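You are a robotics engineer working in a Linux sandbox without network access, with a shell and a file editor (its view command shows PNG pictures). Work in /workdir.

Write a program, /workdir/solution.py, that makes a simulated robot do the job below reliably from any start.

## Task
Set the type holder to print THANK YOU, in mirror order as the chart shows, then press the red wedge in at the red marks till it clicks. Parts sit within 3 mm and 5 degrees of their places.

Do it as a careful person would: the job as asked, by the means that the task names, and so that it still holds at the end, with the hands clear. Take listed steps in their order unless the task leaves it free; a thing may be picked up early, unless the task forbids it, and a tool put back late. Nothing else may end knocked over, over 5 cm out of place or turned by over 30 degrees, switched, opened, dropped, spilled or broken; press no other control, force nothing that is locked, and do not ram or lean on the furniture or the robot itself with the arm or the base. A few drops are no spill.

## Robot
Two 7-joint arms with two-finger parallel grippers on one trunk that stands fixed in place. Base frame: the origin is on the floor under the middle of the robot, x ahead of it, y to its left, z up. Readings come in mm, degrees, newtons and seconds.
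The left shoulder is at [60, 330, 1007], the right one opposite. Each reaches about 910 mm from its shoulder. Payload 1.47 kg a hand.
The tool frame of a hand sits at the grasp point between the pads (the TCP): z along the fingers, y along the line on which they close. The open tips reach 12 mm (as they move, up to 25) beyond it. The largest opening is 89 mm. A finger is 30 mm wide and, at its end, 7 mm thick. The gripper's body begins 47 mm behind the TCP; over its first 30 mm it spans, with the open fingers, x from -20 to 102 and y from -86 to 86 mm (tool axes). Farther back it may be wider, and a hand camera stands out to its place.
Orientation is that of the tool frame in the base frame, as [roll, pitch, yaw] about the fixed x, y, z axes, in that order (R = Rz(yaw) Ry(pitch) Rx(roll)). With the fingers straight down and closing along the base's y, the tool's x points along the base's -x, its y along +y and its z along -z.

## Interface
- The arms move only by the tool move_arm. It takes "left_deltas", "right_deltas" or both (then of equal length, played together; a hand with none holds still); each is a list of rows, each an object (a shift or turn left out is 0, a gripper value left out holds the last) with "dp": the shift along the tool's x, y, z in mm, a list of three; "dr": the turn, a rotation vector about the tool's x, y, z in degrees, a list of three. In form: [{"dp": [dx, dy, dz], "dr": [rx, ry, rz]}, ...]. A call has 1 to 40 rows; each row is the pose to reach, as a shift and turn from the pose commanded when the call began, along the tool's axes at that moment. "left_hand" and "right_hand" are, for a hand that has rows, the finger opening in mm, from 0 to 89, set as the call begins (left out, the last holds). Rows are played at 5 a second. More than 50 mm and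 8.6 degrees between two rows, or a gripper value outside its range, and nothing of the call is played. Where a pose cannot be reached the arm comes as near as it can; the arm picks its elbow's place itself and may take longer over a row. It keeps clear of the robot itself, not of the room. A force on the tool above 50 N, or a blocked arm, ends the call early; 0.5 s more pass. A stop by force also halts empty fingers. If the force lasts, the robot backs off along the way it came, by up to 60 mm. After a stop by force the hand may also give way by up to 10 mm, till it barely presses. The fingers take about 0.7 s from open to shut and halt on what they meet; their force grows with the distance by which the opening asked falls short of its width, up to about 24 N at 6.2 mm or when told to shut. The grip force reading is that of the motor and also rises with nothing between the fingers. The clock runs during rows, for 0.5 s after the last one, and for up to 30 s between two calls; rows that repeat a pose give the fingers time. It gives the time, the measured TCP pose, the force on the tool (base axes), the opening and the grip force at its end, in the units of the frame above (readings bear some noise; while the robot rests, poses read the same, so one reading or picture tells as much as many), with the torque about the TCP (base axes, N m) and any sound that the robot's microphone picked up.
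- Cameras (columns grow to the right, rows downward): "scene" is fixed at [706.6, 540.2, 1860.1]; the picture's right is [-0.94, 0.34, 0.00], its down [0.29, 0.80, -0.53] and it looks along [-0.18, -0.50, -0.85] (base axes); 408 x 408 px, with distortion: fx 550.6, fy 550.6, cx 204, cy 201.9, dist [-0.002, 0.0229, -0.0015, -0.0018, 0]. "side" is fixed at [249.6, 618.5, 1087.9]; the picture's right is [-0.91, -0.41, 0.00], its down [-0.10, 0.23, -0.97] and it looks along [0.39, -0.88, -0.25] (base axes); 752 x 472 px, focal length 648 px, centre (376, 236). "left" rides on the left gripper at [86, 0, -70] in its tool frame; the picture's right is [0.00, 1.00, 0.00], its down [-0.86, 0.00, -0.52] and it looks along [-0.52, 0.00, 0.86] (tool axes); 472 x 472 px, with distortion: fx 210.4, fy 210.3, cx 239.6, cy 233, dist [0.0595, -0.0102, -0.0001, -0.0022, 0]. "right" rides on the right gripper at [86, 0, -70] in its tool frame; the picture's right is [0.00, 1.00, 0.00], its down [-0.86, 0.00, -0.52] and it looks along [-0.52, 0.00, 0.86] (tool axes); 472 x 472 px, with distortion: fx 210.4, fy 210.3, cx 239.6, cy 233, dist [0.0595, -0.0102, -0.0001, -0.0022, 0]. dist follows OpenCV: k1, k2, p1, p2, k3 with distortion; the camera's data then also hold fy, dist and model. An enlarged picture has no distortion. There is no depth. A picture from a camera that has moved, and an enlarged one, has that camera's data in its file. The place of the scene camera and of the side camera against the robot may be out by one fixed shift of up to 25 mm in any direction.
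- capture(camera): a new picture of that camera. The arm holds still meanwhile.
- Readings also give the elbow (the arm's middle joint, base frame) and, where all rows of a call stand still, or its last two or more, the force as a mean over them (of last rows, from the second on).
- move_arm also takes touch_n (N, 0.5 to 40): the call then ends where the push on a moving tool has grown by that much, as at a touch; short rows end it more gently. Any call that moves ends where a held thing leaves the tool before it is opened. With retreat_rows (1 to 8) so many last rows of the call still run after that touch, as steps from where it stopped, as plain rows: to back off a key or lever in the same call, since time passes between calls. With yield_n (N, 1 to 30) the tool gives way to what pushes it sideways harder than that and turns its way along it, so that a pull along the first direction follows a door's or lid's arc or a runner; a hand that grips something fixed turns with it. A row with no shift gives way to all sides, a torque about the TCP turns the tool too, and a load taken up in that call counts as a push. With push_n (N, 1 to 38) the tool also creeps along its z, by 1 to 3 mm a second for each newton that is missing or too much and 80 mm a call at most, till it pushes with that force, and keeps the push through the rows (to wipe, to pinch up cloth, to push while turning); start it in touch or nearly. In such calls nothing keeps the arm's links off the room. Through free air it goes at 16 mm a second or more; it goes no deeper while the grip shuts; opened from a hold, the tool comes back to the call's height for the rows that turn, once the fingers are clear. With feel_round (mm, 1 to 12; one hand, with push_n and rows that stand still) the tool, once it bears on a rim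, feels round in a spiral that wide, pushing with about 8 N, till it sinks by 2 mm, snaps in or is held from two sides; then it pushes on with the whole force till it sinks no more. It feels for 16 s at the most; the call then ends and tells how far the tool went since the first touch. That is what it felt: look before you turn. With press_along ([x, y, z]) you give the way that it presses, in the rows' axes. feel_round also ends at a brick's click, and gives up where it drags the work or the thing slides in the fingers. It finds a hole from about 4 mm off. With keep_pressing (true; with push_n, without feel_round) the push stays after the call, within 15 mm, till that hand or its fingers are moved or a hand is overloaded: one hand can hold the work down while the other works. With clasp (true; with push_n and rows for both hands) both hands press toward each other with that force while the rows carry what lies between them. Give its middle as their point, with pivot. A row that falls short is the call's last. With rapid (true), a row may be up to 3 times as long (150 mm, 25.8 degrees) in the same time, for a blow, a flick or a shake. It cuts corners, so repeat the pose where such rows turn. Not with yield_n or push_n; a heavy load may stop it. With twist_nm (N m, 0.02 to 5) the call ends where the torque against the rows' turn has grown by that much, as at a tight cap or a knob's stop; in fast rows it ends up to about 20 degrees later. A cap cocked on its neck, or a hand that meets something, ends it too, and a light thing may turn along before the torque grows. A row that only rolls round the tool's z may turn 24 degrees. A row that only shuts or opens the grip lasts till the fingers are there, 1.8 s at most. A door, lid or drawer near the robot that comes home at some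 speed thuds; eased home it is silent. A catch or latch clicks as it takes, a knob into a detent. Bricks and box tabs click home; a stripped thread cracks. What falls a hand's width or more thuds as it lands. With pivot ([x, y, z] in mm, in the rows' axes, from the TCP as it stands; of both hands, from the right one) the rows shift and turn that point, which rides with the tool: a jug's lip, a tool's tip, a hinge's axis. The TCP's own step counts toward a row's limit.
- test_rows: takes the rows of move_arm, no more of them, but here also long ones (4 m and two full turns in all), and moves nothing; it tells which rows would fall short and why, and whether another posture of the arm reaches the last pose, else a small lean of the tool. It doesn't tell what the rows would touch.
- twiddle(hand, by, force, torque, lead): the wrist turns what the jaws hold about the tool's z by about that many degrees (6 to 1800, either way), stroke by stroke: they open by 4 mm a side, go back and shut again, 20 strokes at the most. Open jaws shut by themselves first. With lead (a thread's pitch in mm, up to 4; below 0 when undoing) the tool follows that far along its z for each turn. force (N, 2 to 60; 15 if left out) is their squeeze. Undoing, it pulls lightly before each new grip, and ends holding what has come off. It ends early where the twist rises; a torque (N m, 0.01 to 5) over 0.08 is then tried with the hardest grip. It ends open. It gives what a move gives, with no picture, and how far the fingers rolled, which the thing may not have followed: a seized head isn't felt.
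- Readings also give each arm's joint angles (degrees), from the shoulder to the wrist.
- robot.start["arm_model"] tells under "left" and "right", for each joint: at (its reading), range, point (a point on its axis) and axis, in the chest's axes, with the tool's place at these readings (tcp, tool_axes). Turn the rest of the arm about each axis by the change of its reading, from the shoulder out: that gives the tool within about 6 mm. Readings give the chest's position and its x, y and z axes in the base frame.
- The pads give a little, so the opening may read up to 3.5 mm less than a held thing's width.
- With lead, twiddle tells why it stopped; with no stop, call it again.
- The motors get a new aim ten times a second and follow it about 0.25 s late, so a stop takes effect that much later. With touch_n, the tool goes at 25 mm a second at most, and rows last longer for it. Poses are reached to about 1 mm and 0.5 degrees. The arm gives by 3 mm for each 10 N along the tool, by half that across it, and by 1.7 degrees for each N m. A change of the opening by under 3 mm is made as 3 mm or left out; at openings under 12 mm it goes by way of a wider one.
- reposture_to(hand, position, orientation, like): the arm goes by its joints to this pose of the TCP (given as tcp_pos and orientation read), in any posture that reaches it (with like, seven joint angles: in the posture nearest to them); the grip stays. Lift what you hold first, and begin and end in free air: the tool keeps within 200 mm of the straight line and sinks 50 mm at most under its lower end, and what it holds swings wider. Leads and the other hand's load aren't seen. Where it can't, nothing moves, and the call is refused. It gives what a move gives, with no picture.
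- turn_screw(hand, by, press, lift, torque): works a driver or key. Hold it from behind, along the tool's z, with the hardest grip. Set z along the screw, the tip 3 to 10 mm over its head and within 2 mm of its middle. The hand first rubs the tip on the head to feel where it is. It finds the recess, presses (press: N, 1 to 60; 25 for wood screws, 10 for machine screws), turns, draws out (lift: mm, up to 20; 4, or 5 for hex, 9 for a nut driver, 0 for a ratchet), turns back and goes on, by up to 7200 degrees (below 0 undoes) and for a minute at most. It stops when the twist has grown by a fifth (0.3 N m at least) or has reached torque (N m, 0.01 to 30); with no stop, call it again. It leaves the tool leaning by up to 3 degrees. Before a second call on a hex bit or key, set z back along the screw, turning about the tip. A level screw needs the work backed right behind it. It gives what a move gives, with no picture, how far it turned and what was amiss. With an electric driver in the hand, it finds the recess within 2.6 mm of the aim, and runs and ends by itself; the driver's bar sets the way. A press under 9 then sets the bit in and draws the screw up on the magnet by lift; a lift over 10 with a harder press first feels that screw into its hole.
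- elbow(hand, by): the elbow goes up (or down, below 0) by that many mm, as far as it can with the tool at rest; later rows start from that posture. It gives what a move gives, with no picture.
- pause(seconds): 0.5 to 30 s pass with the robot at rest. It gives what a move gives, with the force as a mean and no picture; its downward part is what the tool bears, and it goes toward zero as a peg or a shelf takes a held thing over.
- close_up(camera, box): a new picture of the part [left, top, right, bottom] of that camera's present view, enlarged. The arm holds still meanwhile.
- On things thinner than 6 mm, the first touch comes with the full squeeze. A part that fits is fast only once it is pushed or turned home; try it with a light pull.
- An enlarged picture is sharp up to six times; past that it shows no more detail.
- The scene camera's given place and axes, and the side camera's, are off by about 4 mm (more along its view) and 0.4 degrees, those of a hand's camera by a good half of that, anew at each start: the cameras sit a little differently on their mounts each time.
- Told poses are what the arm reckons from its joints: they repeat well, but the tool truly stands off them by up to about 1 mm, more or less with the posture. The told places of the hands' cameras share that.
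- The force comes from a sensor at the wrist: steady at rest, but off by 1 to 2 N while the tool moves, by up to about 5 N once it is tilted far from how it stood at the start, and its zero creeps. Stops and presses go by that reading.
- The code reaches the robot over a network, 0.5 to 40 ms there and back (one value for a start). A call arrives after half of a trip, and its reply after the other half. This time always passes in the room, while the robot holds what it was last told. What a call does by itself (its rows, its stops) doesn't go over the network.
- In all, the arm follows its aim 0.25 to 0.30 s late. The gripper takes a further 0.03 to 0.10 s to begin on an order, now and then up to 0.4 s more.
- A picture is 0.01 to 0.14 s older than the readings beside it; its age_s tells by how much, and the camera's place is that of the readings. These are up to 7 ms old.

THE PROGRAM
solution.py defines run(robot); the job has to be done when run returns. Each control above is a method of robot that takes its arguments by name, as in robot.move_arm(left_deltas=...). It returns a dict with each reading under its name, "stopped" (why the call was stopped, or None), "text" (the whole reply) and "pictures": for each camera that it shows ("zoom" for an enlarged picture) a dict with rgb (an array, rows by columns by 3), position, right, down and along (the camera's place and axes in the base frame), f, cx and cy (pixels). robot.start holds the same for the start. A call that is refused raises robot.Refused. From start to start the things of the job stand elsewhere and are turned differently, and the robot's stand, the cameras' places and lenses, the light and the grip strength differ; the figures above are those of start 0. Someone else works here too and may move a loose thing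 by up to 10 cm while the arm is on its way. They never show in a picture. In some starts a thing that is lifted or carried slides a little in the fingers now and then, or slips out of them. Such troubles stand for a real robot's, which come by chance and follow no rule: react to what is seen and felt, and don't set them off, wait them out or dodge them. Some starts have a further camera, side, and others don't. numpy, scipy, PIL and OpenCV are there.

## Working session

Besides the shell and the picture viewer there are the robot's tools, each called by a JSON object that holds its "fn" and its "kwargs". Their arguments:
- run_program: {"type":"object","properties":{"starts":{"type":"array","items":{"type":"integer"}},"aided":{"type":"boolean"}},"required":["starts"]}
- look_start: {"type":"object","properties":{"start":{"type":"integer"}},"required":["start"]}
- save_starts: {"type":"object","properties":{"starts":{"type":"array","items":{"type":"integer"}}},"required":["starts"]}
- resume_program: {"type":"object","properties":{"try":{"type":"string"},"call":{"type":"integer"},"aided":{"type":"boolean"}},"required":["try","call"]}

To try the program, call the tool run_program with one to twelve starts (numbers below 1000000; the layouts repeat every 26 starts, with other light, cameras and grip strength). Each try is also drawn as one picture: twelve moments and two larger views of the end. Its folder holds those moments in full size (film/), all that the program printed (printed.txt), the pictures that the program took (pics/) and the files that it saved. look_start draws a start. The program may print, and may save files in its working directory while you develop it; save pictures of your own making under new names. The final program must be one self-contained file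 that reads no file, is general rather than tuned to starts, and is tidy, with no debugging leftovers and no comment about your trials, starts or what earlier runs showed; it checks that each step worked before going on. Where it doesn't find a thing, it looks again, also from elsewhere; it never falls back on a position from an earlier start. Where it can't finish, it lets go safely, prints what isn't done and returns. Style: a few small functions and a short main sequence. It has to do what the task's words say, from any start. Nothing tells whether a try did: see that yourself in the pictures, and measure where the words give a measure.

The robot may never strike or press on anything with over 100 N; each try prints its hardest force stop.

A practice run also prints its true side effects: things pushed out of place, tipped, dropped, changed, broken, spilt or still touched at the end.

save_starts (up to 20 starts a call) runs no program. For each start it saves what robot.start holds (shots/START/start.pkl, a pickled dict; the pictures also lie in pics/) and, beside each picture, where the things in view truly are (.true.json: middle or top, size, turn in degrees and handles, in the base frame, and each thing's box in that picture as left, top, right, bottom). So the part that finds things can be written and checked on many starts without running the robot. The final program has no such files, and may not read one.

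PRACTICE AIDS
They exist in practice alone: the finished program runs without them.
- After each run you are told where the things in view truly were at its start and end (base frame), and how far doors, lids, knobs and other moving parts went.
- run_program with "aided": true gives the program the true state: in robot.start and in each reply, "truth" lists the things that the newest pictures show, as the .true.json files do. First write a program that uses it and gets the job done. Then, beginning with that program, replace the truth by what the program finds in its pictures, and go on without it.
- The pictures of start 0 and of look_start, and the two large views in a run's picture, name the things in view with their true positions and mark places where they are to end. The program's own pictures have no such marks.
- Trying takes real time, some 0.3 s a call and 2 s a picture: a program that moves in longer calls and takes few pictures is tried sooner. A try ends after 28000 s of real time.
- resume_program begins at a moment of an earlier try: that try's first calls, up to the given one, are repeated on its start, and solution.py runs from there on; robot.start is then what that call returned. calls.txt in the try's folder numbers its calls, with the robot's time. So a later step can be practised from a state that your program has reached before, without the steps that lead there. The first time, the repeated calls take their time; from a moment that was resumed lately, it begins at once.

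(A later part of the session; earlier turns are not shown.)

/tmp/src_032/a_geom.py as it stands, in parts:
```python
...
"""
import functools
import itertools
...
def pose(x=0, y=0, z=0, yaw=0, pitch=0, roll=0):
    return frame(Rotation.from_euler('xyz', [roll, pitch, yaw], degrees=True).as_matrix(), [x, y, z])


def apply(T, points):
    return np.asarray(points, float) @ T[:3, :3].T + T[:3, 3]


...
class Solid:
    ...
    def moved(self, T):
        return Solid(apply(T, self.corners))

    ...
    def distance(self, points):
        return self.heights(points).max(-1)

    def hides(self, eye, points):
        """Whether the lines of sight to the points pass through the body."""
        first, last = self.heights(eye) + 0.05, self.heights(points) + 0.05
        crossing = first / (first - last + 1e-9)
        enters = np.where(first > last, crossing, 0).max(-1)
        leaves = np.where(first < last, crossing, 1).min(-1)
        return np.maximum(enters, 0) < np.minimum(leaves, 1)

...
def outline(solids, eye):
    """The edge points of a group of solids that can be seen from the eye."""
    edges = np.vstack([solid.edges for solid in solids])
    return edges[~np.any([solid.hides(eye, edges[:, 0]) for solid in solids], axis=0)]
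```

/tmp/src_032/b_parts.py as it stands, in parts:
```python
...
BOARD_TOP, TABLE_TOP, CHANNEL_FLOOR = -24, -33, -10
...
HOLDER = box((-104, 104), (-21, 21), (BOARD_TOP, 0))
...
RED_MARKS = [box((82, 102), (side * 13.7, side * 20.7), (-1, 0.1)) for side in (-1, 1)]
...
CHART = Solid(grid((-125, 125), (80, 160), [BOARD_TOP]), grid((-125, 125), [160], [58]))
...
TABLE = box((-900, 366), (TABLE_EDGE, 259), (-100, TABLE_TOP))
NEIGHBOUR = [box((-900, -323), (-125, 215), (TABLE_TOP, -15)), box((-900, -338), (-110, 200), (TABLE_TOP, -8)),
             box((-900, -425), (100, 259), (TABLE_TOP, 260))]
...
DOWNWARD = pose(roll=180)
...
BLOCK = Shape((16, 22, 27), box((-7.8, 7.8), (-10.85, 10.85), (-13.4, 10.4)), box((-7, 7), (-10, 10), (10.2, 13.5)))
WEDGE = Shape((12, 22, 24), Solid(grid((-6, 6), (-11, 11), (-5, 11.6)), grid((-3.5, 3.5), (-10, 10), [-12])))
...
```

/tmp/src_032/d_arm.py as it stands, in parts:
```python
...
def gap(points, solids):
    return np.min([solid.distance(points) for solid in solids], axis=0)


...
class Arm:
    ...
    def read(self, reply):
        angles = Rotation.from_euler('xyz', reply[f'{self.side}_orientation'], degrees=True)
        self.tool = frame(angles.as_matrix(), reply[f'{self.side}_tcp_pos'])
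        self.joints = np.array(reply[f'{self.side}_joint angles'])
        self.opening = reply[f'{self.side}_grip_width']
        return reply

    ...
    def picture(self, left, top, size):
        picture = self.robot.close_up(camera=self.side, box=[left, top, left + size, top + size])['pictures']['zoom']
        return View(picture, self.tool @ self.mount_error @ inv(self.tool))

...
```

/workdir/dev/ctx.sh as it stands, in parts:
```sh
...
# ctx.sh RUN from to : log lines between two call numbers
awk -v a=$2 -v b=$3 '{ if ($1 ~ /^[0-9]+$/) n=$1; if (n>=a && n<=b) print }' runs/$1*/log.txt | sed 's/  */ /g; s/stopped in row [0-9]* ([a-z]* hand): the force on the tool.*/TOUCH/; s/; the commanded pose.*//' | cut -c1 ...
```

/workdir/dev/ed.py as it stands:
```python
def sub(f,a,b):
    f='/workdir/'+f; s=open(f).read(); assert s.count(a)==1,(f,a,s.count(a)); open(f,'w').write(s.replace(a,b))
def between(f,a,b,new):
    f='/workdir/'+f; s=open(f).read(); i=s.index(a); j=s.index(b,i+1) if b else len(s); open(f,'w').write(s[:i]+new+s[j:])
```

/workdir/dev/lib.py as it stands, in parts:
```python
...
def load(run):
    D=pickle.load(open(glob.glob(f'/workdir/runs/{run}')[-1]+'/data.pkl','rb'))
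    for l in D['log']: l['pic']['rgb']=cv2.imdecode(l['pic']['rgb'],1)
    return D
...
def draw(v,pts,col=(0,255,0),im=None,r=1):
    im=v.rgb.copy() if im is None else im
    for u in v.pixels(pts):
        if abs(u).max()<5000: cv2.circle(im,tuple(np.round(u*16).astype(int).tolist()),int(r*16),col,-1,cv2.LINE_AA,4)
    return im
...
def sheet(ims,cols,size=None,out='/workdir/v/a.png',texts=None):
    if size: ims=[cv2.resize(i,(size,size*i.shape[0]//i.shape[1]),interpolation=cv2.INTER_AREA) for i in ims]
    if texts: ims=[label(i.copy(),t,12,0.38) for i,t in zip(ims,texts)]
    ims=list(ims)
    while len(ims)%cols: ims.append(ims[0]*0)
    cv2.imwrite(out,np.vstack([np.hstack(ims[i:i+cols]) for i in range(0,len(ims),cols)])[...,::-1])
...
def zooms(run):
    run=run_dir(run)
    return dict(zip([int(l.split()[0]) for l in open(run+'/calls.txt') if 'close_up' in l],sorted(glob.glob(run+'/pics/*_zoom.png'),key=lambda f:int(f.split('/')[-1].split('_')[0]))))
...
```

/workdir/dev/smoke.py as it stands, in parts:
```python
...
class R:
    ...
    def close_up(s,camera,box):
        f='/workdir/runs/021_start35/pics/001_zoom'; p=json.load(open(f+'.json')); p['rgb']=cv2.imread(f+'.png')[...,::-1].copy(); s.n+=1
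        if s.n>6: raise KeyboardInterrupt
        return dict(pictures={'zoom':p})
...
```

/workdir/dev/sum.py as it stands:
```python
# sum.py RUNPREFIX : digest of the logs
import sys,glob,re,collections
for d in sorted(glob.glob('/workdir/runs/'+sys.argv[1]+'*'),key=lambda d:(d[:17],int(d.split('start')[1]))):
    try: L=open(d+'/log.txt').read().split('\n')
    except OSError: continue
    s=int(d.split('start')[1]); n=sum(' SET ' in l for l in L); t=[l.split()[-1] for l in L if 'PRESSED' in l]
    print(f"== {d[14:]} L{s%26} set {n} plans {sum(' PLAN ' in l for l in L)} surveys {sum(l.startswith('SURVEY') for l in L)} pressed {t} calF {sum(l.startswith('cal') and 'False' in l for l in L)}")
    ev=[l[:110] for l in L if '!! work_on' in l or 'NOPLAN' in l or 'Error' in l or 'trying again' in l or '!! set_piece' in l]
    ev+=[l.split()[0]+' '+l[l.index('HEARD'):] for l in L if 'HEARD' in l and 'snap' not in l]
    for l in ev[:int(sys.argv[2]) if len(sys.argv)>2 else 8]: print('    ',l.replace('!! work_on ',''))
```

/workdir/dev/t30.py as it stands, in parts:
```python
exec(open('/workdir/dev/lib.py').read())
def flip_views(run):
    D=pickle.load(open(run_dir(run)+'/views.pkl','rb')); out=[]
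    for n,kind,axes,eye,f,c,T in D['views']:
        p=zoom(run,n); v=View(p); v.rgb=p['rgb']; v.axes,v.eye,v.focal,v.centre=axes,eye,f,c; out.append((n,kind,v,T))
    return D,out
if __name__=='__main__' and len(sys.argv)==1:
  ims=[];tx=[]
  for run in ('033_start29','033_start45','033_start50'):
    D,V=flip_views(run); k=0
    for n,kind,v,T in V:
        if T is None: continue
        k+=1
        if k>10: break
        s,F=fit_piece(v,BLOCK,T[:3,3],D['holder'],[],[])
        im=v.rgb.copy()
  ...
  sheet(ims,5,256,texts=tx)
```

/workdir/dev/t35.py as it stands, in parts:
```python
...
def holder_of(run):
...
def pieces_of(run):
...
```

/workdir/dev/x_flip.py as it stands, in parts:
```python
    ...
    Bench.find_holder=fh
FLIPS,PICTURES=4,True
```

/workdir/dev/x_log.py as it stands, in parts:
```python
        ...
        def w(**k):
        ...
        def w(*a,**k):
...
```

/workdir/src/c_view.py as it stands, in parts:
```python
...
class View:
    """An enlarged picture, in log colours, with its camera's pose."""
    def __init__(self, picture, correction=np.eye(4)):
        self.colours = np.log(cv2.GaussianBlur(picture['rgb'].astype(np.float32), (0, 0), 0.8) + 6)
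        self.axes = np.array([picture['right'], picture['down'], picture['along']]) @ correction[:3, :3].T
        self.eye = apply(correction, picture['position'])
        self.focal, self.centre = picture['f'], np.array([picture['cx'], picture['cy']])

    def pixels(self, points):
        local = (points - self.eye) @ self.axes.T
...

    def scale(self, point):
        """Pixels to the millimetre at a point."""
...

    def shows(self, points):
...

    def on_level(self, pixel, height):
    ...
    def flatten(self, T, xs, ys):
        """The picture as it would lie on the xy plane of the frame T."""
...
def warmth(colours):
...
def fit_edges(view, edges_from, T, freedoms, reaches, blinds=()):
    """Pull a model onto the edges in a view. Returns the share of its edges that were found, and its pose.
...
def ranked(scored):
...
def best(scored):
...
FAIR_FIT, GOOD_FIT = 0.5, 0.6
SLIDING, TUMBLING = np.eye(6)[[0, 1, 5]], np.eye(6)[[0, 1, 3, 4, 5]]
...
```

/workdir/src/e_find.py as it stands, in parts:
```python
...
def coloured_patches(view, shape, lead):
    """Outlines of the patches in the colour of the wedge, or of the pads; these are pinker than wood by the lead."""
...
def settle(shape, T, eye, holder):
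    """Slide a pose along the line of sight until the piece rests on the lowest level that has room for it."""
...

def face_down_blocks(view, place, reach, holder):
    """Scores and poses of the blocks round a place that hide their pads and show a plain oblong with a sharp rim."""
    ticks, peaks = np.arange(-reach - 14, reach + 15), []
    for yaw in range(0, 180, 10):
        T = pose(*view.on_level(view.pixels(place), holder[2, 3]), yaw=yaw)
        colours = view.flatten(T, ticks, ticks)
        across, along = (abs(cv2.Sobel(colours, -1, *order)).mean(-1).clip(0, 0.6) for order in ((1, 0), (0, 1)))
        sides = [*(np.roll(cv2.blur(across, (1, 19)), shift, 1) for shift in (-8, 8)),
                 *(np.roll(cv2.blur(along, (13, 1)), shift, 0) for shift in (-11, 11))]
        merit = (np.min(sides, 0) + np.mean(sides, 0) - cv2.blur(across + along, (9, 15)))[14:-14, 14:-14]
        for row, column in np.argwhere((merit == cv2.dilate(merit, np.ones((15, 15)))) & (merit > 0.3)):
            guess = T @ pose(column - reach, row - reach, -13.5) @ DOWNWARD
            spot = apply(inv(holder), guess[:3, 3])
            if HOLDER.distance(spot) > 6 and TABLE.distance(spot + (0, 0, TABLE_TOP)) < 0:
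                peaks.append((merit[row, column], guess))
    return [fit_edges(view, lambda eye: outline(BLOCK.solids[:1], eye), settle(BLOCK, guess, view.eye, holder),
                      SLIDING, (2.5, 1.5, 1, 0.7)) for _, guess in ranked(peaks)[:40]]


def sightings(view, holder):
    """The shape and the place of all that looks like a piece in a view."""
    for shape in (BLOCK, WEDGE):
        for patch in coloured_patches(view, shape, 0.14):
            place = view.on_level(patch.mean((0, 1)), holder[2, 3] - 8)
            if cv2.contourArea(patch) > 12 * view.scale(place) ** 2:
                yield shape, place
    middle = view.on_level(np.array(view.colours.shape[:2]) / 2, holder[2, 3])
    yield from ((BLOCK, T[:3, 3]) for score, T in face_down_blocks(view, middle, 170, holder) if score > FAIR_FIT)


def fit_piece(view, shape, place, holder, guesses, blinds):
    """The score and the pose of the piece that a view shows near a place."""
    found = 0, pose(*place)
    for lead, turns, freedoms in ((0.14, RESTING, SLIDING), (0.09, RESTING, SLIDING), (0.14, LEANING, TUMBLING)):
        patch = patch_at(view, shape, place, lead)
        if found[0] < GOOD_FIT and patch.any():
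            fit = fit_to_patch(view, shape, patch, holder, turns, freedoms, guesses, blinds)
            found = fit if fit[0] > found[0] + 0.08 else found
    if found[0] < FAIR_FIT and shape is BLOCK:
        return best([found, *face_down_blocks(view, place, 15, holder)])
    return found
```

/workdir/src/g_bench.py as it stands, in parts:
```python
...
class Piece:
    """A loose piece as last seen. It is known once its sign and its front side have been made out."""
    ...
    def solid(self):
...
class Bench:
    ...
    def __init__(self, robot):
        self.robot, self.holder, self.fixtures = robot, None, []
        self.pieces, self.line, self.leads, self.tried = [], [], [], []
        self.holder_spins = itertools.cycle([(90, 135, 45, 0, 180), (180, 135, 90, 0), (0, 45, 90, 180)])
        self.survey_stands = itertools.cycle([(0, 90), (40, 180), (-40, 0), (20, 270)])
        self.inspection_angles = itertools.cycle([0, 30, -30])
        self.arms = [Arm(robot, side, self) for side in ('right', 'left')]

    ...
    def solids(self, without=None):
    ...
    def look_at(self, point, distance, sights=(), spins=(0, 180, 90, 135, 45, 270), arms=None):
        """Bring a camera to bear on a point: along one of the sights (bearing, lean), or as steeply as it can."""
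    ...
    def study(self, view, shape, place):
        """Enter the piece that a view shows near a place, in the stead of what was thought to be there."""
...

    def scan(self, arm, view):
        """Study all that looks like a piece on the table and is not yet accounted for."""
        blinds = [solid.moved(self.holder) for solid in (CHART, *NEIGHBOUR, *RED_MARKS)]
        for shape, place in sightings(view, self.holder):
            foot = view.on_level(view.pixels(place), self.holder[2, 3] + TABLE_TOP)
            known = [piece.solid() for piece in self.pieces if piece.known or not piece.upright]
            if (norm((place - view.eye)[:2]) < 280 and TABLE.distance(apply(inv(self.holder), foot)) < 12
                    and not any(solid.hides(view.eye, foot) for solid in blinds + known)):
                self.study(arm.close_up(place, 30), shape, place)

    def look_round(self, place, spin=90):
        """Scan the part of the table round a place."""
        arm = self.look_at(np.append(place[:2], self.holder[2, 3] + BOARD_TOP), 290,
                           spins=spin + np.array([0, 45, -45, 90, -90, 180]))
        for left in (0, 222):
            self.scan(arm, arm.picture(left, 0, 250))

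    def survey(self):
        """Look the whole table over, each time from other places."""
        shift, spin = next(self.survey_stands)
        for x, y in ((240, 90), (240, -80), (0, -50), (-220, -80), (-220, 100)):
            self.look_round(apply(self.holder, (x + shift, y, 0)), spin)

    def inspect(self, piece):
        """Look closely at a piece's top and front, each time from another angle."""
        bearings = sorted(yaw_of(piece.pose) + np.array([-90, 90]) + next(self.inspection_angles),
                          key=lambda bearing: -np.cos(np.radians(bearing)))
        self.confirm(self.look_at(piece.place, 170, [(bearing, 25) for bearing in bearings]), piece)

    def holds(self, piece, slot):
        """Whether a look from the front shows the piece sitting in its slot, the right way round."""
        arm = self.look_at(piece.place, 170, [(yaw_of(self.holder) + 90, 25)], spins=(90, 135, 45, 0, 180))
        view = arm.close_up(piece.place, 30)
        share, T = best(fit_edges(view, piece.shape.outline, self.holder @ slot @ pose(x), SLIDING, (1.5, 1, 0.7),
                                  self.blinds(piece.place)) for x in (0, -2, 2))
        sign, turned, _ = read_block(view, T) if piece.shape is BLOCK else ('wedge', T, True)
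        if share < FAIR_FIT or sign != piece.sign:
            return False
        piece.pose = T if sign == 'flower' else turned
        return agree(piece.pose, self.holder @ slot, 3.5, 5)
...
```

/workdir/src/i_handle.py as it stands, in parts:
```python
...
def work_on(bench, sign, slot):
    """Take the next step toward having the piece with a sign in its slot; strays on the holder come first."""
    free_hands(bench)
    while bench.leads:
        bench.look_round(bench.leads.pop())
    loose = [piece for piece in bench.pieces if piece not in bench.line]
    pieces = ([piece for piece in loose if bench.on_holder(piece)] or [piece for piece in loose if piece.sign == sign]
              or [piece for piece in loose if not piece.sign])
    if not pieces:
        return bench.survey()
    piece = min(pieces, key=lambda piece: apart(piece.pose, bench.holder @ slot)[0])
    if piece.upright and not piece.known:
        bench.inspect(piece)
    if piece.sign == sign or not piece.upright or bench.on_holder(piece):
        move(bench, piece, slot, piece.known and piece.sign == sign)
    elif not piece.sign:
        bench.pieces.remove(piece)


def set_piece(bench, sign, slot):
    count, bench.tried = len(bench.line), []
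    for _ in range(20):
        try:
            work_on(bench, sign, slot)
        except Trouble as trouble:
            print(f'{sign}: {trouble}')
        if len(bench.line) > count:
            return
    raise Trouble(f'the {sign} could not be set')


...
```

```bash
cd /workdir; export OMP_NUM_THREADS=1; python3 - <<'E'
exec(open('/workdir/dev/ed.py').read())
between('src/e_find.py','def face_down_blocks','def sightings','''def oblongs(view, middle, reach):
    """Scores and poses of the shapes like a block's end that a view shows on the level of a point."""
    ticks = np.arange(-reach - 14, reach + 15)
    for yaw in range(0, 180, 10):
        colours = view.flatten(pose(*middle, yaw), ticks, ticks)
        across, along = (abs(cv2.Sobel(colours, -1, *order)).mean(-1).clip(0, 0.6) for order in ((1, 0), (0, 1)))
        sides = [*(np.roll(cv2.blur(across, (1, 19)), shift, 1) for shift in (-8, 8)),
                 *(np.roll(cv2.blur(along, (13, 1)), shift, 0) for shift in (-11, 11))]
        merit = (np.min(sides, 0) + np.mean(sides, 0) - cv2.blur(across + along, (9, 15)))[14:-14, 14:-14]
        for row, column in np.argwhere((merit == cv2.dilate(merit, np.ones((15, 15)))) & (merit > 0.3)):
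            yield merit[row, column], pose(*middle, yaw) @ pose(column - reach, row - reach)


def face_down_blocks(view, pixel, reach, holder):
    """Scores and poses of the blocks round a pixel that stand on their pads and show an end of plain wood."""
    def is_bare(end):
        spot, tones = apply(inv(holder), end[:3, 3]), warmth(view.flatten(end, np.arange(-6, 7), np.arange(-9, 10)))
        return (HOLDER.distance(spot) > 6 and TABLE.distance(spot + (0, 0, TABLE_TOP - 9)) < 0
                and 0.5 < tones.mean() < 1.3 and tones.std() < 0.05)

    ends = [end for _, end in ranked(oblongs(view, view.on_level(pixel, holder[2, 3]), reach)) if is_bare(end)]
    fits = [fit_edges(view, lambda eye: outline(BLOCK.solids[:1], eye), settle(BLOCK, end @ DOWNWARD @ pose(z=13.5), view.eye, holder),
                      SLIDING, (2.5, 1.5, 1, 0.7)) for end in ends[:30]]
    return [(score, T) for score, T in fits if score > FAIR_FIT and is_bare(T @ pose(z=-13.5))]


''')
sub('src/e_find.py','''    middle = view.on_level(np.array(view.colours.shape[:2]) / 2, holder[2, 3])
    yield from ((BLOCK, T[:3, 3]) for score, T in face_down_blocks(view, middle, 170, holder) if score > FAIR_FIT)
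''','''    for _, T in face_down_blocks(view, np.array(view.colours.shape[:2]) / 2, 170, holder):
        yield BLOCK, T[:3, 3]
''')
sub('src/e_find.py','face_down_blocks(view, place, 15, holder)','face_down_blocks(view, view.pixels(place), 20, holder)')
E
cat > dev/t37.py <<'E'
import sys; sys.argv=sys.argv[:1]+['x']
exec(open('/workdir/dev/t30.py').read())
exec(open('/workdir/dev/t35.py').read().split('def one')[0].split('\n',1)[1])
for run in ('033_start29','033_start45','033_start50'):
    D,V=flip_views(run); H=D['holder']; o=[]; w=[]
    for n,kind,v,T in V:
        if T is not None:
            s,G=fit_piece(v,BLOCK,T[:3,3],H,[],[]); o.append('%.2f/%.0f'%(s,norm((G-T)[:2,3]))+'d'*int(G[2,2]<-0.99)); last=T
        else: w.append('%.2f'%max([s for s,G in face_down_blocks(v,np.array([236,236.]),170,H) if norm((G-last)[:2,3])<35]+[0]))
    print(*o); print('wide',*w)
def one(run):
    out=[]; H=holder_of(run); Z=zooms(run); R=pieces_of(run)
    for n,f in Z.items():
        p=json.load(open(f[:-4]+'.json'))
        if not 250<p['f']<800 or n<20: continue
        P=[(WEDGE if r[2] else BLOCK).hull.moved(r[3]) for r,s in R if s>0.5 and r[0]<n+8]
        p['rgb']=cv2.imread(f)[...,::-1].copy(); v=View(p); v.rgb=p['rgb']
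        F=[(m,T) for m,T in face_down_blocks(v,np.array([236,236.]),170,H) if norm((T[:3,3]-v.eye)[:2])<280 and not any(s.hides(v.eye,v.on_level(v.pixels(T[:3,3]),H[2,3]+TABLE_TOP)) for s in P+[s.moved(H) for s in (CHART,*NEIGHBOUR)])]
        if F: m,T=best(F); out.append((m,run,n,cv2.resize(draw(v,apply(T,BLOCK.outline(apply(inv(T),v.eye))[:,0]),r=1.5),(200,200))))
    return out
runs=[d.split('/')[-1] for p in ('025','031') for d in glob.glob(f'/workdir/runs/{p}*')]
out=sum(Pool(2).map(one,runs),[])
out.sort(key=lambda o:-o[0]); print(len(out),len(runs)); sheet([o[3] for o in out[:24]],8,200,texts=['%.2f %s %d'%(o[0],o[1],o[2]) for o in out[:24]])
E
time python3 dev/t37.py
```

```text
0.62/2d 0.79/2d 0.72/2d 0.69/1d 0.74/2d 0.68/0d 0.74/0d 0.61/0d 0.55/1d 0.67/0d 0.56/1d 0.74/1d 0.54/1d 0.81/1d 0.52/1d 0.62/5d 0.77/4d 0.63/4d 0.57/4d 0.50/4d
wide 0.65 0.54 0.66 0.64 0.60 0.56 0.64 0.67
0.00/0 0.00/0 0.37/29d 0.00/0 0.62/11d 0.75/9d 0.78/9d 0.57/10d 0.52/10d 0.81/9d 0.21/15 0.74/2d 0.76/2d 0.71/2d 0.53/3d 0.66/9d 0.72/10d 0.83/11d 0.64/10d 0.79/9d
wide 0.57 0.52 0.60 0.55 0.00 0.00 0.61 0.59
0.72/1d 0.74/2d 0.68/2d 0.66/1d 0.63/2d 0.68/1d 0.77/0d 0.73/0d 0.56/0d 0.79/0d 0.53/1d 0.76/1d 0.62/0d 0.54/0d 0.59/1d 0.32/3 0.89/1d 0.59/1d 0.61/0d 0.58/0d
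wide 0.72 0.58 0.54 0.54 0.59 0.63 0.63 0.57
57 15
real	2m52.984s
user	5m7.733s
sys	0m1.038s
```

View /workdir/v/a.png

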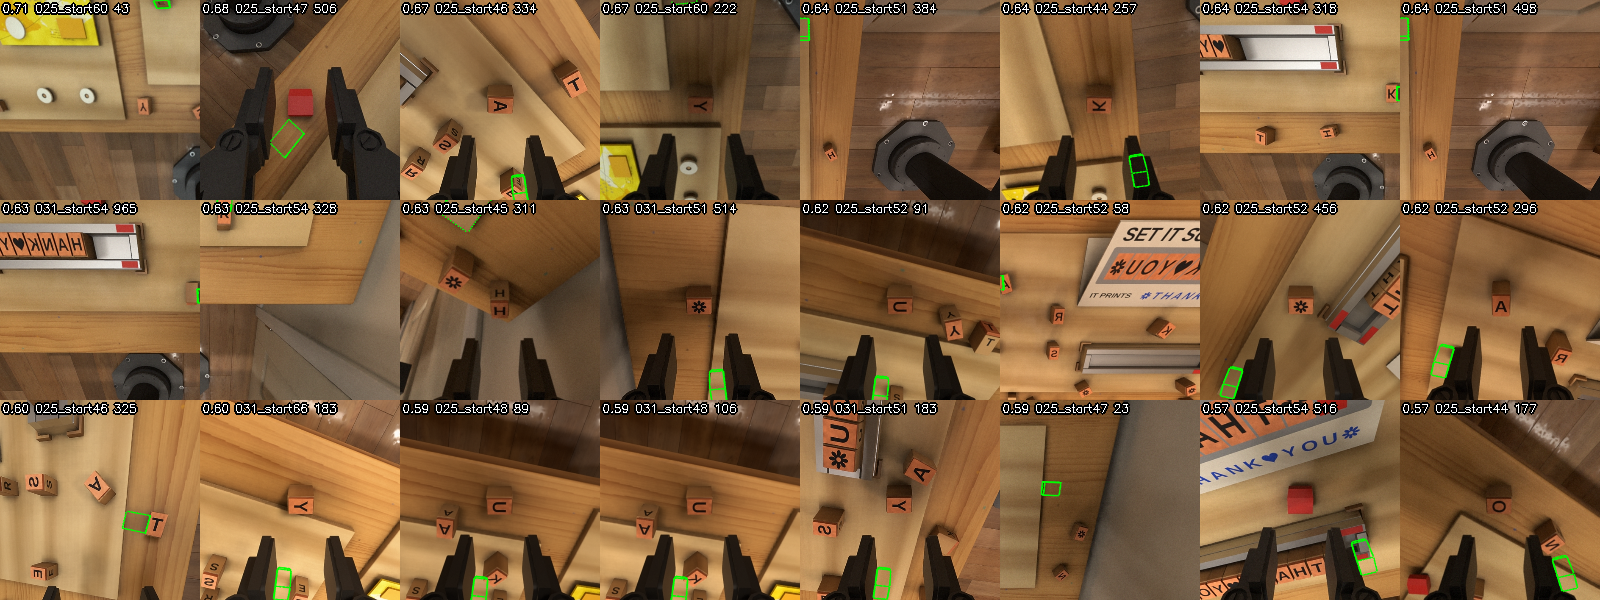

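```bash
cd /workdir; export OMP_NUM_THREADS=1; python3 - <<'E'
exec(open('/workdir/dev/ed.py').read())
between('src/e_find.py','def sightings','def fit_piece','')
sub('src/e_find.py','if found[0] < FAIR_FIT and shape is BLOCK:','if found[0] < GOOD_FIT and shape is BLOCK and any(guess[2, 2] < -0.98 for guess in guesses):')
between('src/e_find.py','    ends = [end for','def fit_piece','''    def fit(end):
        T = settle(BLOCK, end @ pose(z=-13.5) @ DOWNWARD, view.eye, holder)
        share, T = fit_edges(view, lambda eye: outline(BLOCK.solids[:1], eye), T, SLIDING, (2.5, 1.5, 1, 0.7))
        return share * view.shows(apply(T, BLOCK.points)).mean() * is_bare(T @ pose(z=-13.5)), T

    ends = [end for _, end in ranked(oblongs(view, view.on_level(pixel, holder[2, 3]), reach)) if is_bare(end)]
    return [fit(end) for end in ends[:30]]


''')
between('src/g_bench.py','    def scan(','    def inspect','''    def scan(self, arm, view):
        """Study each coloured patch on the table that is not yet accounted for."""
        blinds = [solid.moved(self.holder) for solid in (CHART, *NEIGHBOUR, *RED_MARKS)]
        for shape in (BLOCK, WEDGE):
            for patch in coloured_patches(view, shape, 0.14):
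                place, foot = (view.on_level(patch.mean((0, 1)), self.holder[2, 3] + z) for z in (-8, TABLE_TOP))
                known = [piece.solid() for piece in self.pieces if piece.known or not piece.upright]
                if (cv2.contourArea(patch) > 12 * view.scale(place) ** 2 and norm((place - view.eye)[:2]) < 280
                        and TABLE.distance(apply(inv(self.holder), foot)) < 12
                        and not any(solid.hides(view.eye, foot) for solid in blinds + known)):
                    self.study(arm.close_up(place, 30), shape, place)

    def look_round(self, place, spin=90):
        """Scan the part of the table round a place."""
        arm = self.look_at(np.append(place[:2], self.holder[2, 3] + BOARD_TOP), 290,
                           spins=spin + np.array([0, 45, -45, 90, -90, 180]))
        for left in (0, 222):
            self.overviews.append(arm.picture(left, 0, 250))
            self.scan(arm, self.overviews[-1])

    def survey(self):
        """Look the whole table over, each time from other places."""
        shift, spin = next(self.survey_stands)
        for x, y in ((240, 90), (240, -80), (0, -50), (-220, -80), (-220, 100)):
            self.look_round(apply(self.holder, (x + shift, y, 0)), spin)

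    def search(self):
        """Look for a missing piece: where the last overviews hint at a block on its face, or else everywhere."""
        hints = [fit for view in self.overviews for fit in face_down_blocks(view, view.middle, 170, self.holder)]
        checked, self.overviews = [], []
        for score, T in ranked(hints):
            if score > FAIR_FIT and len(checked) < 3 and gap(T[:3, 3], self.solids() + checked) > 5:
                self.pieces.append(Piece(BLOCK, T))
                checked.append(self.pieces[-1].solid())
                with contextlib.suppress(Trouble):
                    return self.inspect(self.pieces[-1])
        self.survey()

''')
sub('src/g_bench.py','self.pieces, self.line, self.leads, self.tried = [], [], [], []','self.pieces, self.line, self.leads, self.tried, self.overviews = [], [], [], [], []')
sub('src/c_view.py',"""picture['f'], np.array([picture['cx'], picture['cy']])
""","""picture['f'], np.array([picture['cx'], picture['cy']])
        self.middle = np.array(self.colours.shape[:2]) / 2
""")
sub('src/a_geom.py','import functools','import contextlib\nimport functools')
sub('src/i_handle.py','return bench.survey()','return bench.search()')
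sub('src/i_handle.py','count, bench.tried = len(bench.line), []','count, bench.tried, bench.overviews = len(bench.line), [], []')
sub('dev/x_flip.py','FLIPS,PICTURES=4,True','FLIPS,PICTURES=3,False')
E
sed -n '/^def face_down/,$p' src/e_find.py; bash dev/build.sh dev/x_flip.py dev/x_log.py; python3 dev/smoke.py
```

```text
def face_down_blocks(view, pixel, reach, holder):
    """Scores and poses of the blocks round a pixel that stand on their pads and show an end of plain wood."""
    def is_bare(end):
        spot, tones = apply(inv(holder), end[:3, 3]), warmth(view.flatten(end, np.arange(-6, 7), np.arange(-9, 10)))
        return (HOLDER.distance(spot) > 6 and TABLE.distance(spot + (0, 0, TABLE_TOP - 9)) < 0
                and 0.5 < tones.mean() < 1.3 and tones.std() < 0.05)

    def fit(end):
        T = settle(BLOCK, end @ pose(z=-13.5) @ DOWNWARD, view.eye, holder)
        share, T = fit_edges(view, lambda eye: outline(BLOCK.solids[:1], eye), T, SLIDING, (2.5, 1.5, 1, 0.7))
        return share * view.shows(apply(T, BLOCK.points)).mean() * is_bare(T @ pose(z=-13.5)), T

    ends = [end for _, end in ranked(oblongs(view, view.on_level(pixel, holder[2, 3]), reach)) if is_bare(end)]
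    return [fit(end) for end in ends[:30]]


def fit_piece(view, shape, place, holder, guesses, blinds):
    """The score and the pose of the piece that a view shows near a place."""
    found = 0, pose(*place)
    for lead, turns, freedoms in ((0.14, RESTING, SLIDING), (0.09, RESTING, SLIDING), (0.14, LEANING, TUMBLING)):
        patch = patch_at(view, shape, place, lead)
        if found[0] < GOOD_FIT and patch.any():
            fit = fit_to_patch(view, shape, patch, holder, turns, freedoms, guesses, blinds)
            found = fit if fit[0] > found[0] + 0.08 else found
    if found[0] < GOOD_FIT and shape is BLOCK and any(guess[2, 2] < -0.98 for guess in guesses):
        return best([found, *face_down_blocks(view, view.pixels(place), 20, holder)])
    return found
1374 solution.py
smoke ok
```

```bash
cd /workdir; export OMP_NUM_THREADS=1; python3 - <<'E'
exec(open('/workdir/dev/ed.py').read())
sub('src/g_bench.py','''                self.pieces.append(Piece(BLOCK, T))
                checked.append(self.pieces[-1].solid())
                with contextlib.suppress(Trouble):
                    return self.inspect(self.pieces[-1])
''','''                piece = Piece(BLOCK, T)
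                self.pieces.append(piece)
                checked.append(piece.solid())
                try:
                    return self.inspect(piece)
                except Trouble:
                    self.pieces = [other for other in self.pieces if other is not piece]
''')
sub('src/a_geom.py','import contextlib\n','')
E
bash dev/build.sh dev/x_flip.py dev/x_log.py; python3 dev/smoke.py; (python3 dev/t28.py drop 0 131 > /tmp/mc_drop.txt 2>&1; python3 dev/t28.py move 0 150 > /tmp/mc_move.txt 2>&1) > /dev/null 2>&1 &
```

```text
1376 solution.py
smoke ok
```

{"fn": "run_program", "kwargs": {"starts": [29,45,36]}}

```text
start 29: the program ran to its end; ended at 1774 s after 1139 calls; force stops 0; side effects: none; picture: runs/034_start29/film.png
truly, at the start (base frame, mm): flower block middle [641.0, -487.0, 753.0], turned -166.0 degrees; letter u block middle [525.0, 109.0, 753.0], turned -138.0 degrees; letter o block middle [576.0, -104.0, 762.0], turned -35.0 degrees; letter y block middle [777.0, 3.0, 762.0], turned -105.0 degrees; heart block middle [533.0, -307.0, 748.0], turned -70.0 degrees; letter k block middle [537.0, -161.0, 753.0], turned -98.0 degrees; letter n block middle [526.0, -425.0, 753.0], turned 103.0 degrees; letter a block middle [687.0, 81.0, 762.0], turned -112.0 degrees; letter h block middle [770.0, -365.0, 762.0], turned -105.0 degrees; letter t block middle [559.0, 20.0, 762.0], turned -159.0 degrees; flower block middle [699.0, -424.0, 762.0], turned 12.0 degrees; red wedge middle [580.0, -249.0, 755.0], turned -176.0 degrees; letter s block middle [646.0, 1.0, 762.0], turned -90.0 degrees; letter e block middle [646.0, 97.0, 762.0], turned -90.0 degrees; type holder middle [631.0, -155.0, 761.0], turned -90.0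 degrees; cream washer middle [542.0, 210.0, 758.0], turned -90.0 degrees
truly, at the end (base frame, mm): flower block middle [631.0, -70.0, 776.0], turned -89.0 degrees; letter u block middle [582.0, 43.0, 757.0], turned 82.0 degrees; letter o block middle [671.0, -354.0, 762.0], turned -66.0 degrees; letter y block middle [583.0, -157.0, 762.0], turned 87.0 degrees; heart block middle [533.0, -307.0, 748.0], turned -70.0 degrees; letter k block middle [602.0, -312.0, 762.0], turned -89.0 degrees; letter n block middle [526.0, -425.0, 753.0], turned 103.0 degrees; letter a block middle [583.0, -5.0, 762.0], turned 90.0 degrees; letter h block middle [582.0, -375.0, 760.0], turned -90.0 degrees; letter t block middle [633.0, 45.0, 762.0], turned 91.0 degrees; flower block middle [699.0, -424.0, 762.0], turned 12.0 degrees; red wedge middle [580.0, -249.0, 755.0], turned -175.0 degrees; spacer strip middle [528.0, 399.0, 758.0], turned -90.0 degrees; spacer strip middle [572.0, 399.0, 758.0], turned -90.0 degrees; cream washer middle [542.0, 270.0, 758.0], turned -90.0 degrees; cream washer middle [542.0, 210.0, 758.0], turned -90.0 degrees
Not done: the U could not be set. Pieces still to be set: ['U', 'O', '

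start 45: the program ran to its end; ended at 1613 s after 1118 calls; force stops 0; side effects: none; picture: runs/034_start45/film.png
truly, at the start (base frame, mm): flower block middle [609.0, -304.0, 762.0], turned 70.0 degrees; letter u block middle [577.0, -114.0, 762.0], turned 78.0 degrees; letter o block middle [723.0, -325.0, 762.0], turned -118.0 degrees; letter y block middle [727.0, 107.0, 762.0], turned 61.0 degrees; heart block middle [526.0, -127.0, 753.0], turned 174.0 degrees; letter k block middle [627.0, 113.0, 762.0], turned -147.0 degrees; letter n block middle [518.0, -256.0, 753.0], turned 148.0 degrees; letter a block middle [751.0, 65.0, 762.0], turned 44.0 degrees; letter h block middle [523.0, -438.0, 753.0], turned 129.0 degrees; letter t block middle [526.0, -61.0, 753.0], turned 7.0 degrees; flower block middle [527.0, -392.0, 753.0], turned -91.0 degrees; red wedge middle [520.0, -334.0, 746.0], turned 46.0 degrees; cream washer middle [542.0, 260.0, 758.0], turned -90.0 degrees; letter e block middle [646.0, 147.0, 762.0], turned -90.0 degrees; letter s block middle [646.0, 51.0, 762.0], turned -90.0 degrees; cream washer middle [542.0, 320.0, 758.0], turned -90.0 degrees
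truly, at the end (base frame, mm): flower block middle [631.0, -18.0, 776.0], turned -90.0 degrees; letter u block middle [631.0, -34.0, 776.0], turned -90.0 degrees; letter o block middle [631.0, -50.0, 776.0], turned -90.0 degrees; letter y block middle [631.0, -66.0, 776.0], turned -90.0 degrees; heart block middle [631.0, -82.0, 776.0], turned -90.0 degrees; letter k block middle [631.0, -98.0, 776.0], turned -90.0 degrees; letter n block middle [631.0, -114.0, 776.0], turned -90.0 degrees; letter a block middle [631.0, -129.0, 776.0], turned -90.0 degrees; letter h block middle [631.0, -145.0, 776.0], turned -90.0 degrees; letter t block middle [631.0, -161.0, 776.0], turned -90.0 degrees; flower block middle [631.0, -177.0, 776.0], turned 90.0 degrees; red wedge middle [631.0, -193.0, 775.0], turned 90.0 degrees; spacer strip middle [528.0, 449.0, 758.0], turned -90.0 degrees; cream washer middle [542.0, 320.0, 758.0], turned -90.0 degrees; cream washer middle [542.0, 260.0, 758.0], turned -90.0 degrees; spacer strip middle [572.0, 449.0, 758.0], turned -90.0 degrees
The line is set and the wedge has clicked.

start 36: the program ran to its end; ended at 1742 s after 1244 calls; force stops 0; side effects: none; picture: runs/034_start36/film.png
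truly, at the start (base frame, mm): flower block middle [581.0, -247.0, 748.0], turned -3.0 degrees; letter u block middle [657.0, 72.0, 762.0], turned 134.0 degrees; letter o block middle [571.0, -196.0, 753.0], turned -81.0 degrees; letter y block middle [577.0, -20.0, 751.0], turned 115.0 degrees; heart block middle [775.0, -398.0, 762.0], turned -127.0 degrees; letter k block middle [627.0, -119.0, 762.0], turned -173.0 degrees; letter n block middle [588.0, -391.0, 748.0], turned 159.0 degrees; letter a block middle [580.0, -73.0, 753.0], turned -148.0 degrees; letter h block middle [607.0, -469.0, 753.0], turned 10.0 degrees; letter t block middle [736.0, 111.0, 762.0], turned 105.0 degrees; flower block middle [771.0, -354.0, 762.0], turned 117.0 degrees; red wedge middle [770.0, -311.0, 755.0], turned -77.0 degrees; cream washer middle [592.0, 210.0, 758.0], turned -90.0 degrees; cream washer middle [592.0, 270.0, 758.0], turned -90.0 degrees; type holder middle [681.0, -155.0, 761.0], turned -90.0 degrees
truly, at the end (base frame, mm): flower block middle [681.0, -227.0, 776.0], turned -90.0 degrees; letter u block middle [681.0, -84.0, 776.0], turned -90.0 degrees; letter o block middle [681.0, -100.0, 776.0], turned -90.0 degrees; letter y block middle [681.0, -116.0, 776.0], turned -90.0 degrees; heart block middle [681.0, -132.0, 776.0], turned -90.0 degrees; letter k block middle [681.0, -148.0, 776.0], turned -90.0 degrees; letter n block middle [681.0, -163.0, 776.0], turned -90.0 degrees; letter a block middle [681.0, -179.0, 776.0], turned -90.0 degrees; letter h block middle [681.0, -195.0, 776.0], turned -90.0 degrees; letter t block middle [681.0, -211.0, 776.0], turned -90.0 degrees; flower block middle [681.0, -68.0, 776.0], turned 90.0 degrees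; red wedge middle [681.0, -243.0, 775.0], turned 90.0 degrees; spacer strip middle [578.0, 399.0, 758.0], turned -90.0 degrees; cream washer middle [592.0, 270.0, 758.0], turned -90.0 degrees; spacer strip middle [622.0, 399.0, 758.0], turned -90.0 degrees; spacer strip middle [578.0, 551.0, 758.0], turned -90.0 degrees
The line is set and the wedge has clicked.
```

```bash
cd /workdir; for s in 29 45 36; do echo == $s; grep -E "FLIP|flip|>>|NOPLAN|SET |SURVEY| PLAN" runs/034_start$s/log.txt | sed 's/  */ /g' | cut -c1-125 | head -$([ $s = 29 ] && echo 60 || echo 0); done; python3 dev/sum.py 034 12
```

```text
== 29
SURVEY [('H', False, [211, 138]), ('wedge', True, [94, -51]), ('flower', True, [333, 8]), ('flower', True, [269, 67]), (None,
FLIPPED O [-20. -47. -10.5] y39.7 t0.0d
flip failed a piece has slid in the fingers
flip failed a piece is not where it was
flip failed a pose was not reached
>> a pose was not reached; trying again
SURVEY [('wedge', True, [94, -51]), ('flower', True, [332, 9]), ('flower', True, [269, 67]), (None, False, [151, -99]), ('U',
FLIPPED O [200. 40. -10.5] y24.3 t0.0d
flip failed a piece has slid in the fingers
flip failed a piece is not where it was
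flip failed a piece is not where it was
flip failed a piece is not where it was
flip failed a piece is not where it was
flip failed a piece is not where it was
flip failed a piece is not where it was
489 PLAN None [-22.6 -2.9 0.9] y87.1 t90.0 -> [160. 30. -10.6] y135.0 t0.0 right grasp [ 0. 27.8 19.6] [ 0. -0.6 -0.8]
>> flower: a piece has slid in the fingers
528 PLAN flower [327.3 8.1 -19.6] y-75.9 t0.0 -> [250. 20. -10.6] y0.0 t0.0 right grasp [ 0. -7.2 19.7] [ 0. 0.3 -0.9]
563 PLAN flower [249.9 17.9 -10.6] y1.6 t0.0 -> [-86. 0. 3.5] y0.0 t0.0 right grasp [-0. 0. 24.] [ 0. 0. -1.]
594 SET flower [-83.9 0.6 3.5] y1.4 t0.0 want -86.0 time 909.0
595 PLAN None [-140.7 -50.9 -16.2] y133.6 t90.0 -> [-150. -50. -10.6] y0.0 t0.0 left grasp [-23.8 0. 16.6] [ 0.8 0. -0.6]
>> U: a piece is not where it was
613 PLAN None [-147.3 -50.1 -16.2] y132.9 t90.0 -> [-150. -50. -10.6] y0.0 t0.0 left grasp [-21.1 0. 18.2] [ 0.6 0. -0.8]
>> U: a piece has slid in the fingers
665 PLAN None [-148.8 -47.1 -11. ] y-134.4 t88.8d -> [-150. -50. -16.2] y0.0 t90.0 right grasp [24. 16.1 0. ] [-0.9 -0.3 0. ]
>> U: a piece is not where it was
676 PLAN None [-153.4 -52.1 -16.2] y152.2 t90.0 -> [-150. -50. -10.6] y0.0 t0.0 left grasp [-21.1 0. 18.2] [ 0.6 0. -0.8]
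>> U: a piece is not where it was
703 PLAN None [-150.5 -47.3 -10.5] y-132.6 t85.8d -> [-150. -50. -10.6] y45.0 t0.0 left grasp [ 0. 25.4 17.8] [ 0. -0.8 -0.6]
>> U: a piece is not where it was
720 PLAN None [-153.8 -44.7 -16.2] y104.9 t90.0 -> [-150. -50. -10.6] y0.0 t0.0 left grasp [-23.8 0. 16.6] [ 0.8 0. -0.6]
756 PLAN None [-204. -18.1 -16.2] y-180.0 t90.0 -> [-200. 0. -10.6] y0.0 t0.0 left grasp [-23.6 0. 17.7] [ 0.6 0. -0.8]
>> U: a piece has slid in the fingers
807 PLAN None [-221.4 79.4 -16.2] y-129.6 t90.0 -> [-200. 0. -10.6] y0.0 t0.0 left grasp [-21.1 0. 18.2] [ 0.6 0. -0.8]
>> U: a piece has slid in the fingers
853 PLAN None [-221.4 78.6 -16.2] y-128.1 t90.0 -> [-200. 0. -10.6] y0.0 t0.0 left grasp [-23.8 0. 16.6] [ 0.8 0. -0.6]
889 PLAN None [-242.4 -51.2 -16.2] y178.7 t90.0 -> [-250. -50. -10.6] y0.0 t0.0 left grasp [-21.1 0. 18.2] [ 0.6 0. -0.8]
>> U: a piece has slid in the fingers
936 PLAN None [-245.6 -49.2 -16.2] y-0.0 t90.0 -> [-250. -50. -10.6] y0.0 t0.0 left grasp [-21.1 0. 18.2] [ 0.6 0. -0.8]
>> U: a piece has slid in the fingers
>> U: stopped in row 2 (left hand): the held thing left the tool; the commanded pose is now the measured one
974 PLAN None [-196.7 -49.8 -16.2] y-144.0 t90.0 -> [-200. -50. -10.6] y0.0 t0.0 left grasp [-23.8 0. 16.6] [ 0.8 0. -0.6]
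>> U: a piece is not where it was
992 PLAN None [-202.7 -50.9 -16.2] y-144.5 t90.0 -> [-200. -50. -10.6] y0.0 t0.0 left grasp [-21.1 0. 18.2] [ 0.6 0. -0.8]
>> U: a piece has slid in the fingers
1038 PLAN None [-196.6 -48.9 -16.2] y-0.1 t90.0 -> [-200. -50. -10.6] y0.0 t0.0 left grasp [-23.8 0. 16.6] [ 0.8 0. -0.6]
>> U: a piece is not where it was
1060 PLAN None [-196.3 -49.2 -10.4] y88.8 t87.2 -> [-200. -50. -16.2] y0.0 t90.0 left grasp [-22.7 10.7 0. ] [ 0.9 -0.3 0. ]
>> U: a piece is not where it was
1079 PLAN None [-196.4 -48.8 -16.2] y-0.6 t90.0 -> [-200. -50. -10.6] y45.0 t0.0 right grasp [-23.8 0. 16.6] [ 0.8 0. -0.6]
>> U: a piece is not where it was
1090 PLAN None [-196.4 -49.3 -10.5] y88.7 t87.3 -> [-200. -50. -16.2] y0.0 t90.0 left grasp [-22.7 10.7 0. ] [ 0.9 -0.3 0. ]
>> U: a piece is not where it was
1111 PLAN None [-196.2 -49.4 -10.4] y88.7 t87.4 -> [-220. 80. -13.1] y0.0 t90.0 left grasp [-10.3 28.2 0. ] [ 0.3 -0.9 0. ]
>> U: a piece is not where it was
1129 PLAN None [-196.4 -48.7 -16.2] y-1.2 t90.0 -> [-200. -50. -10.6] y90.0 t0.0 right grasp [-23.8 0. 16.6] [ 0.8 0. -0.6]
>> U: a piece is not where it was
== 45
== 36
== 034_start29 L3 set 1 plans 22 surveys 2 pressed [] calF 0
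     >> a pose was not reached; trying again
     506 a piece has slid in the fingers
     604 a piece is not where it was
     636 a piece has slid in the fingers
     671 a piece is not where it was
     690 a piece is not where it was
     712 a piece is not where it was
     780 a piece has slid in the fingers
     830 a piece has slid in the fingers
     913 a piece has slid in the fingers
     954 a piece has slid in the fingers
     960 stopped in row 2 (left hand): the held thing left the tool; the commanded pose is now the measu
== 034_start36 L10 set 12 plans 29 surveys 2 pressed ['1703.1'] calF 0
     330 a piece is not where it was
     427 a piece has slid in the fingers
     534 a piece has slid in the fingers
     575 stopped (right hand): the held thing left the tool; the commanded pose is now the measured one
     659 stopped (right hand): the held thing left the tool; the commanded pose is now the measured one
== 034_start45 L19 set 12 plans 22 surveys 4 pressed ['1570.3'] calF 0
     >> the flower is not seen in its place; trying again
     >> the flower is not seen in its place; trying again
```

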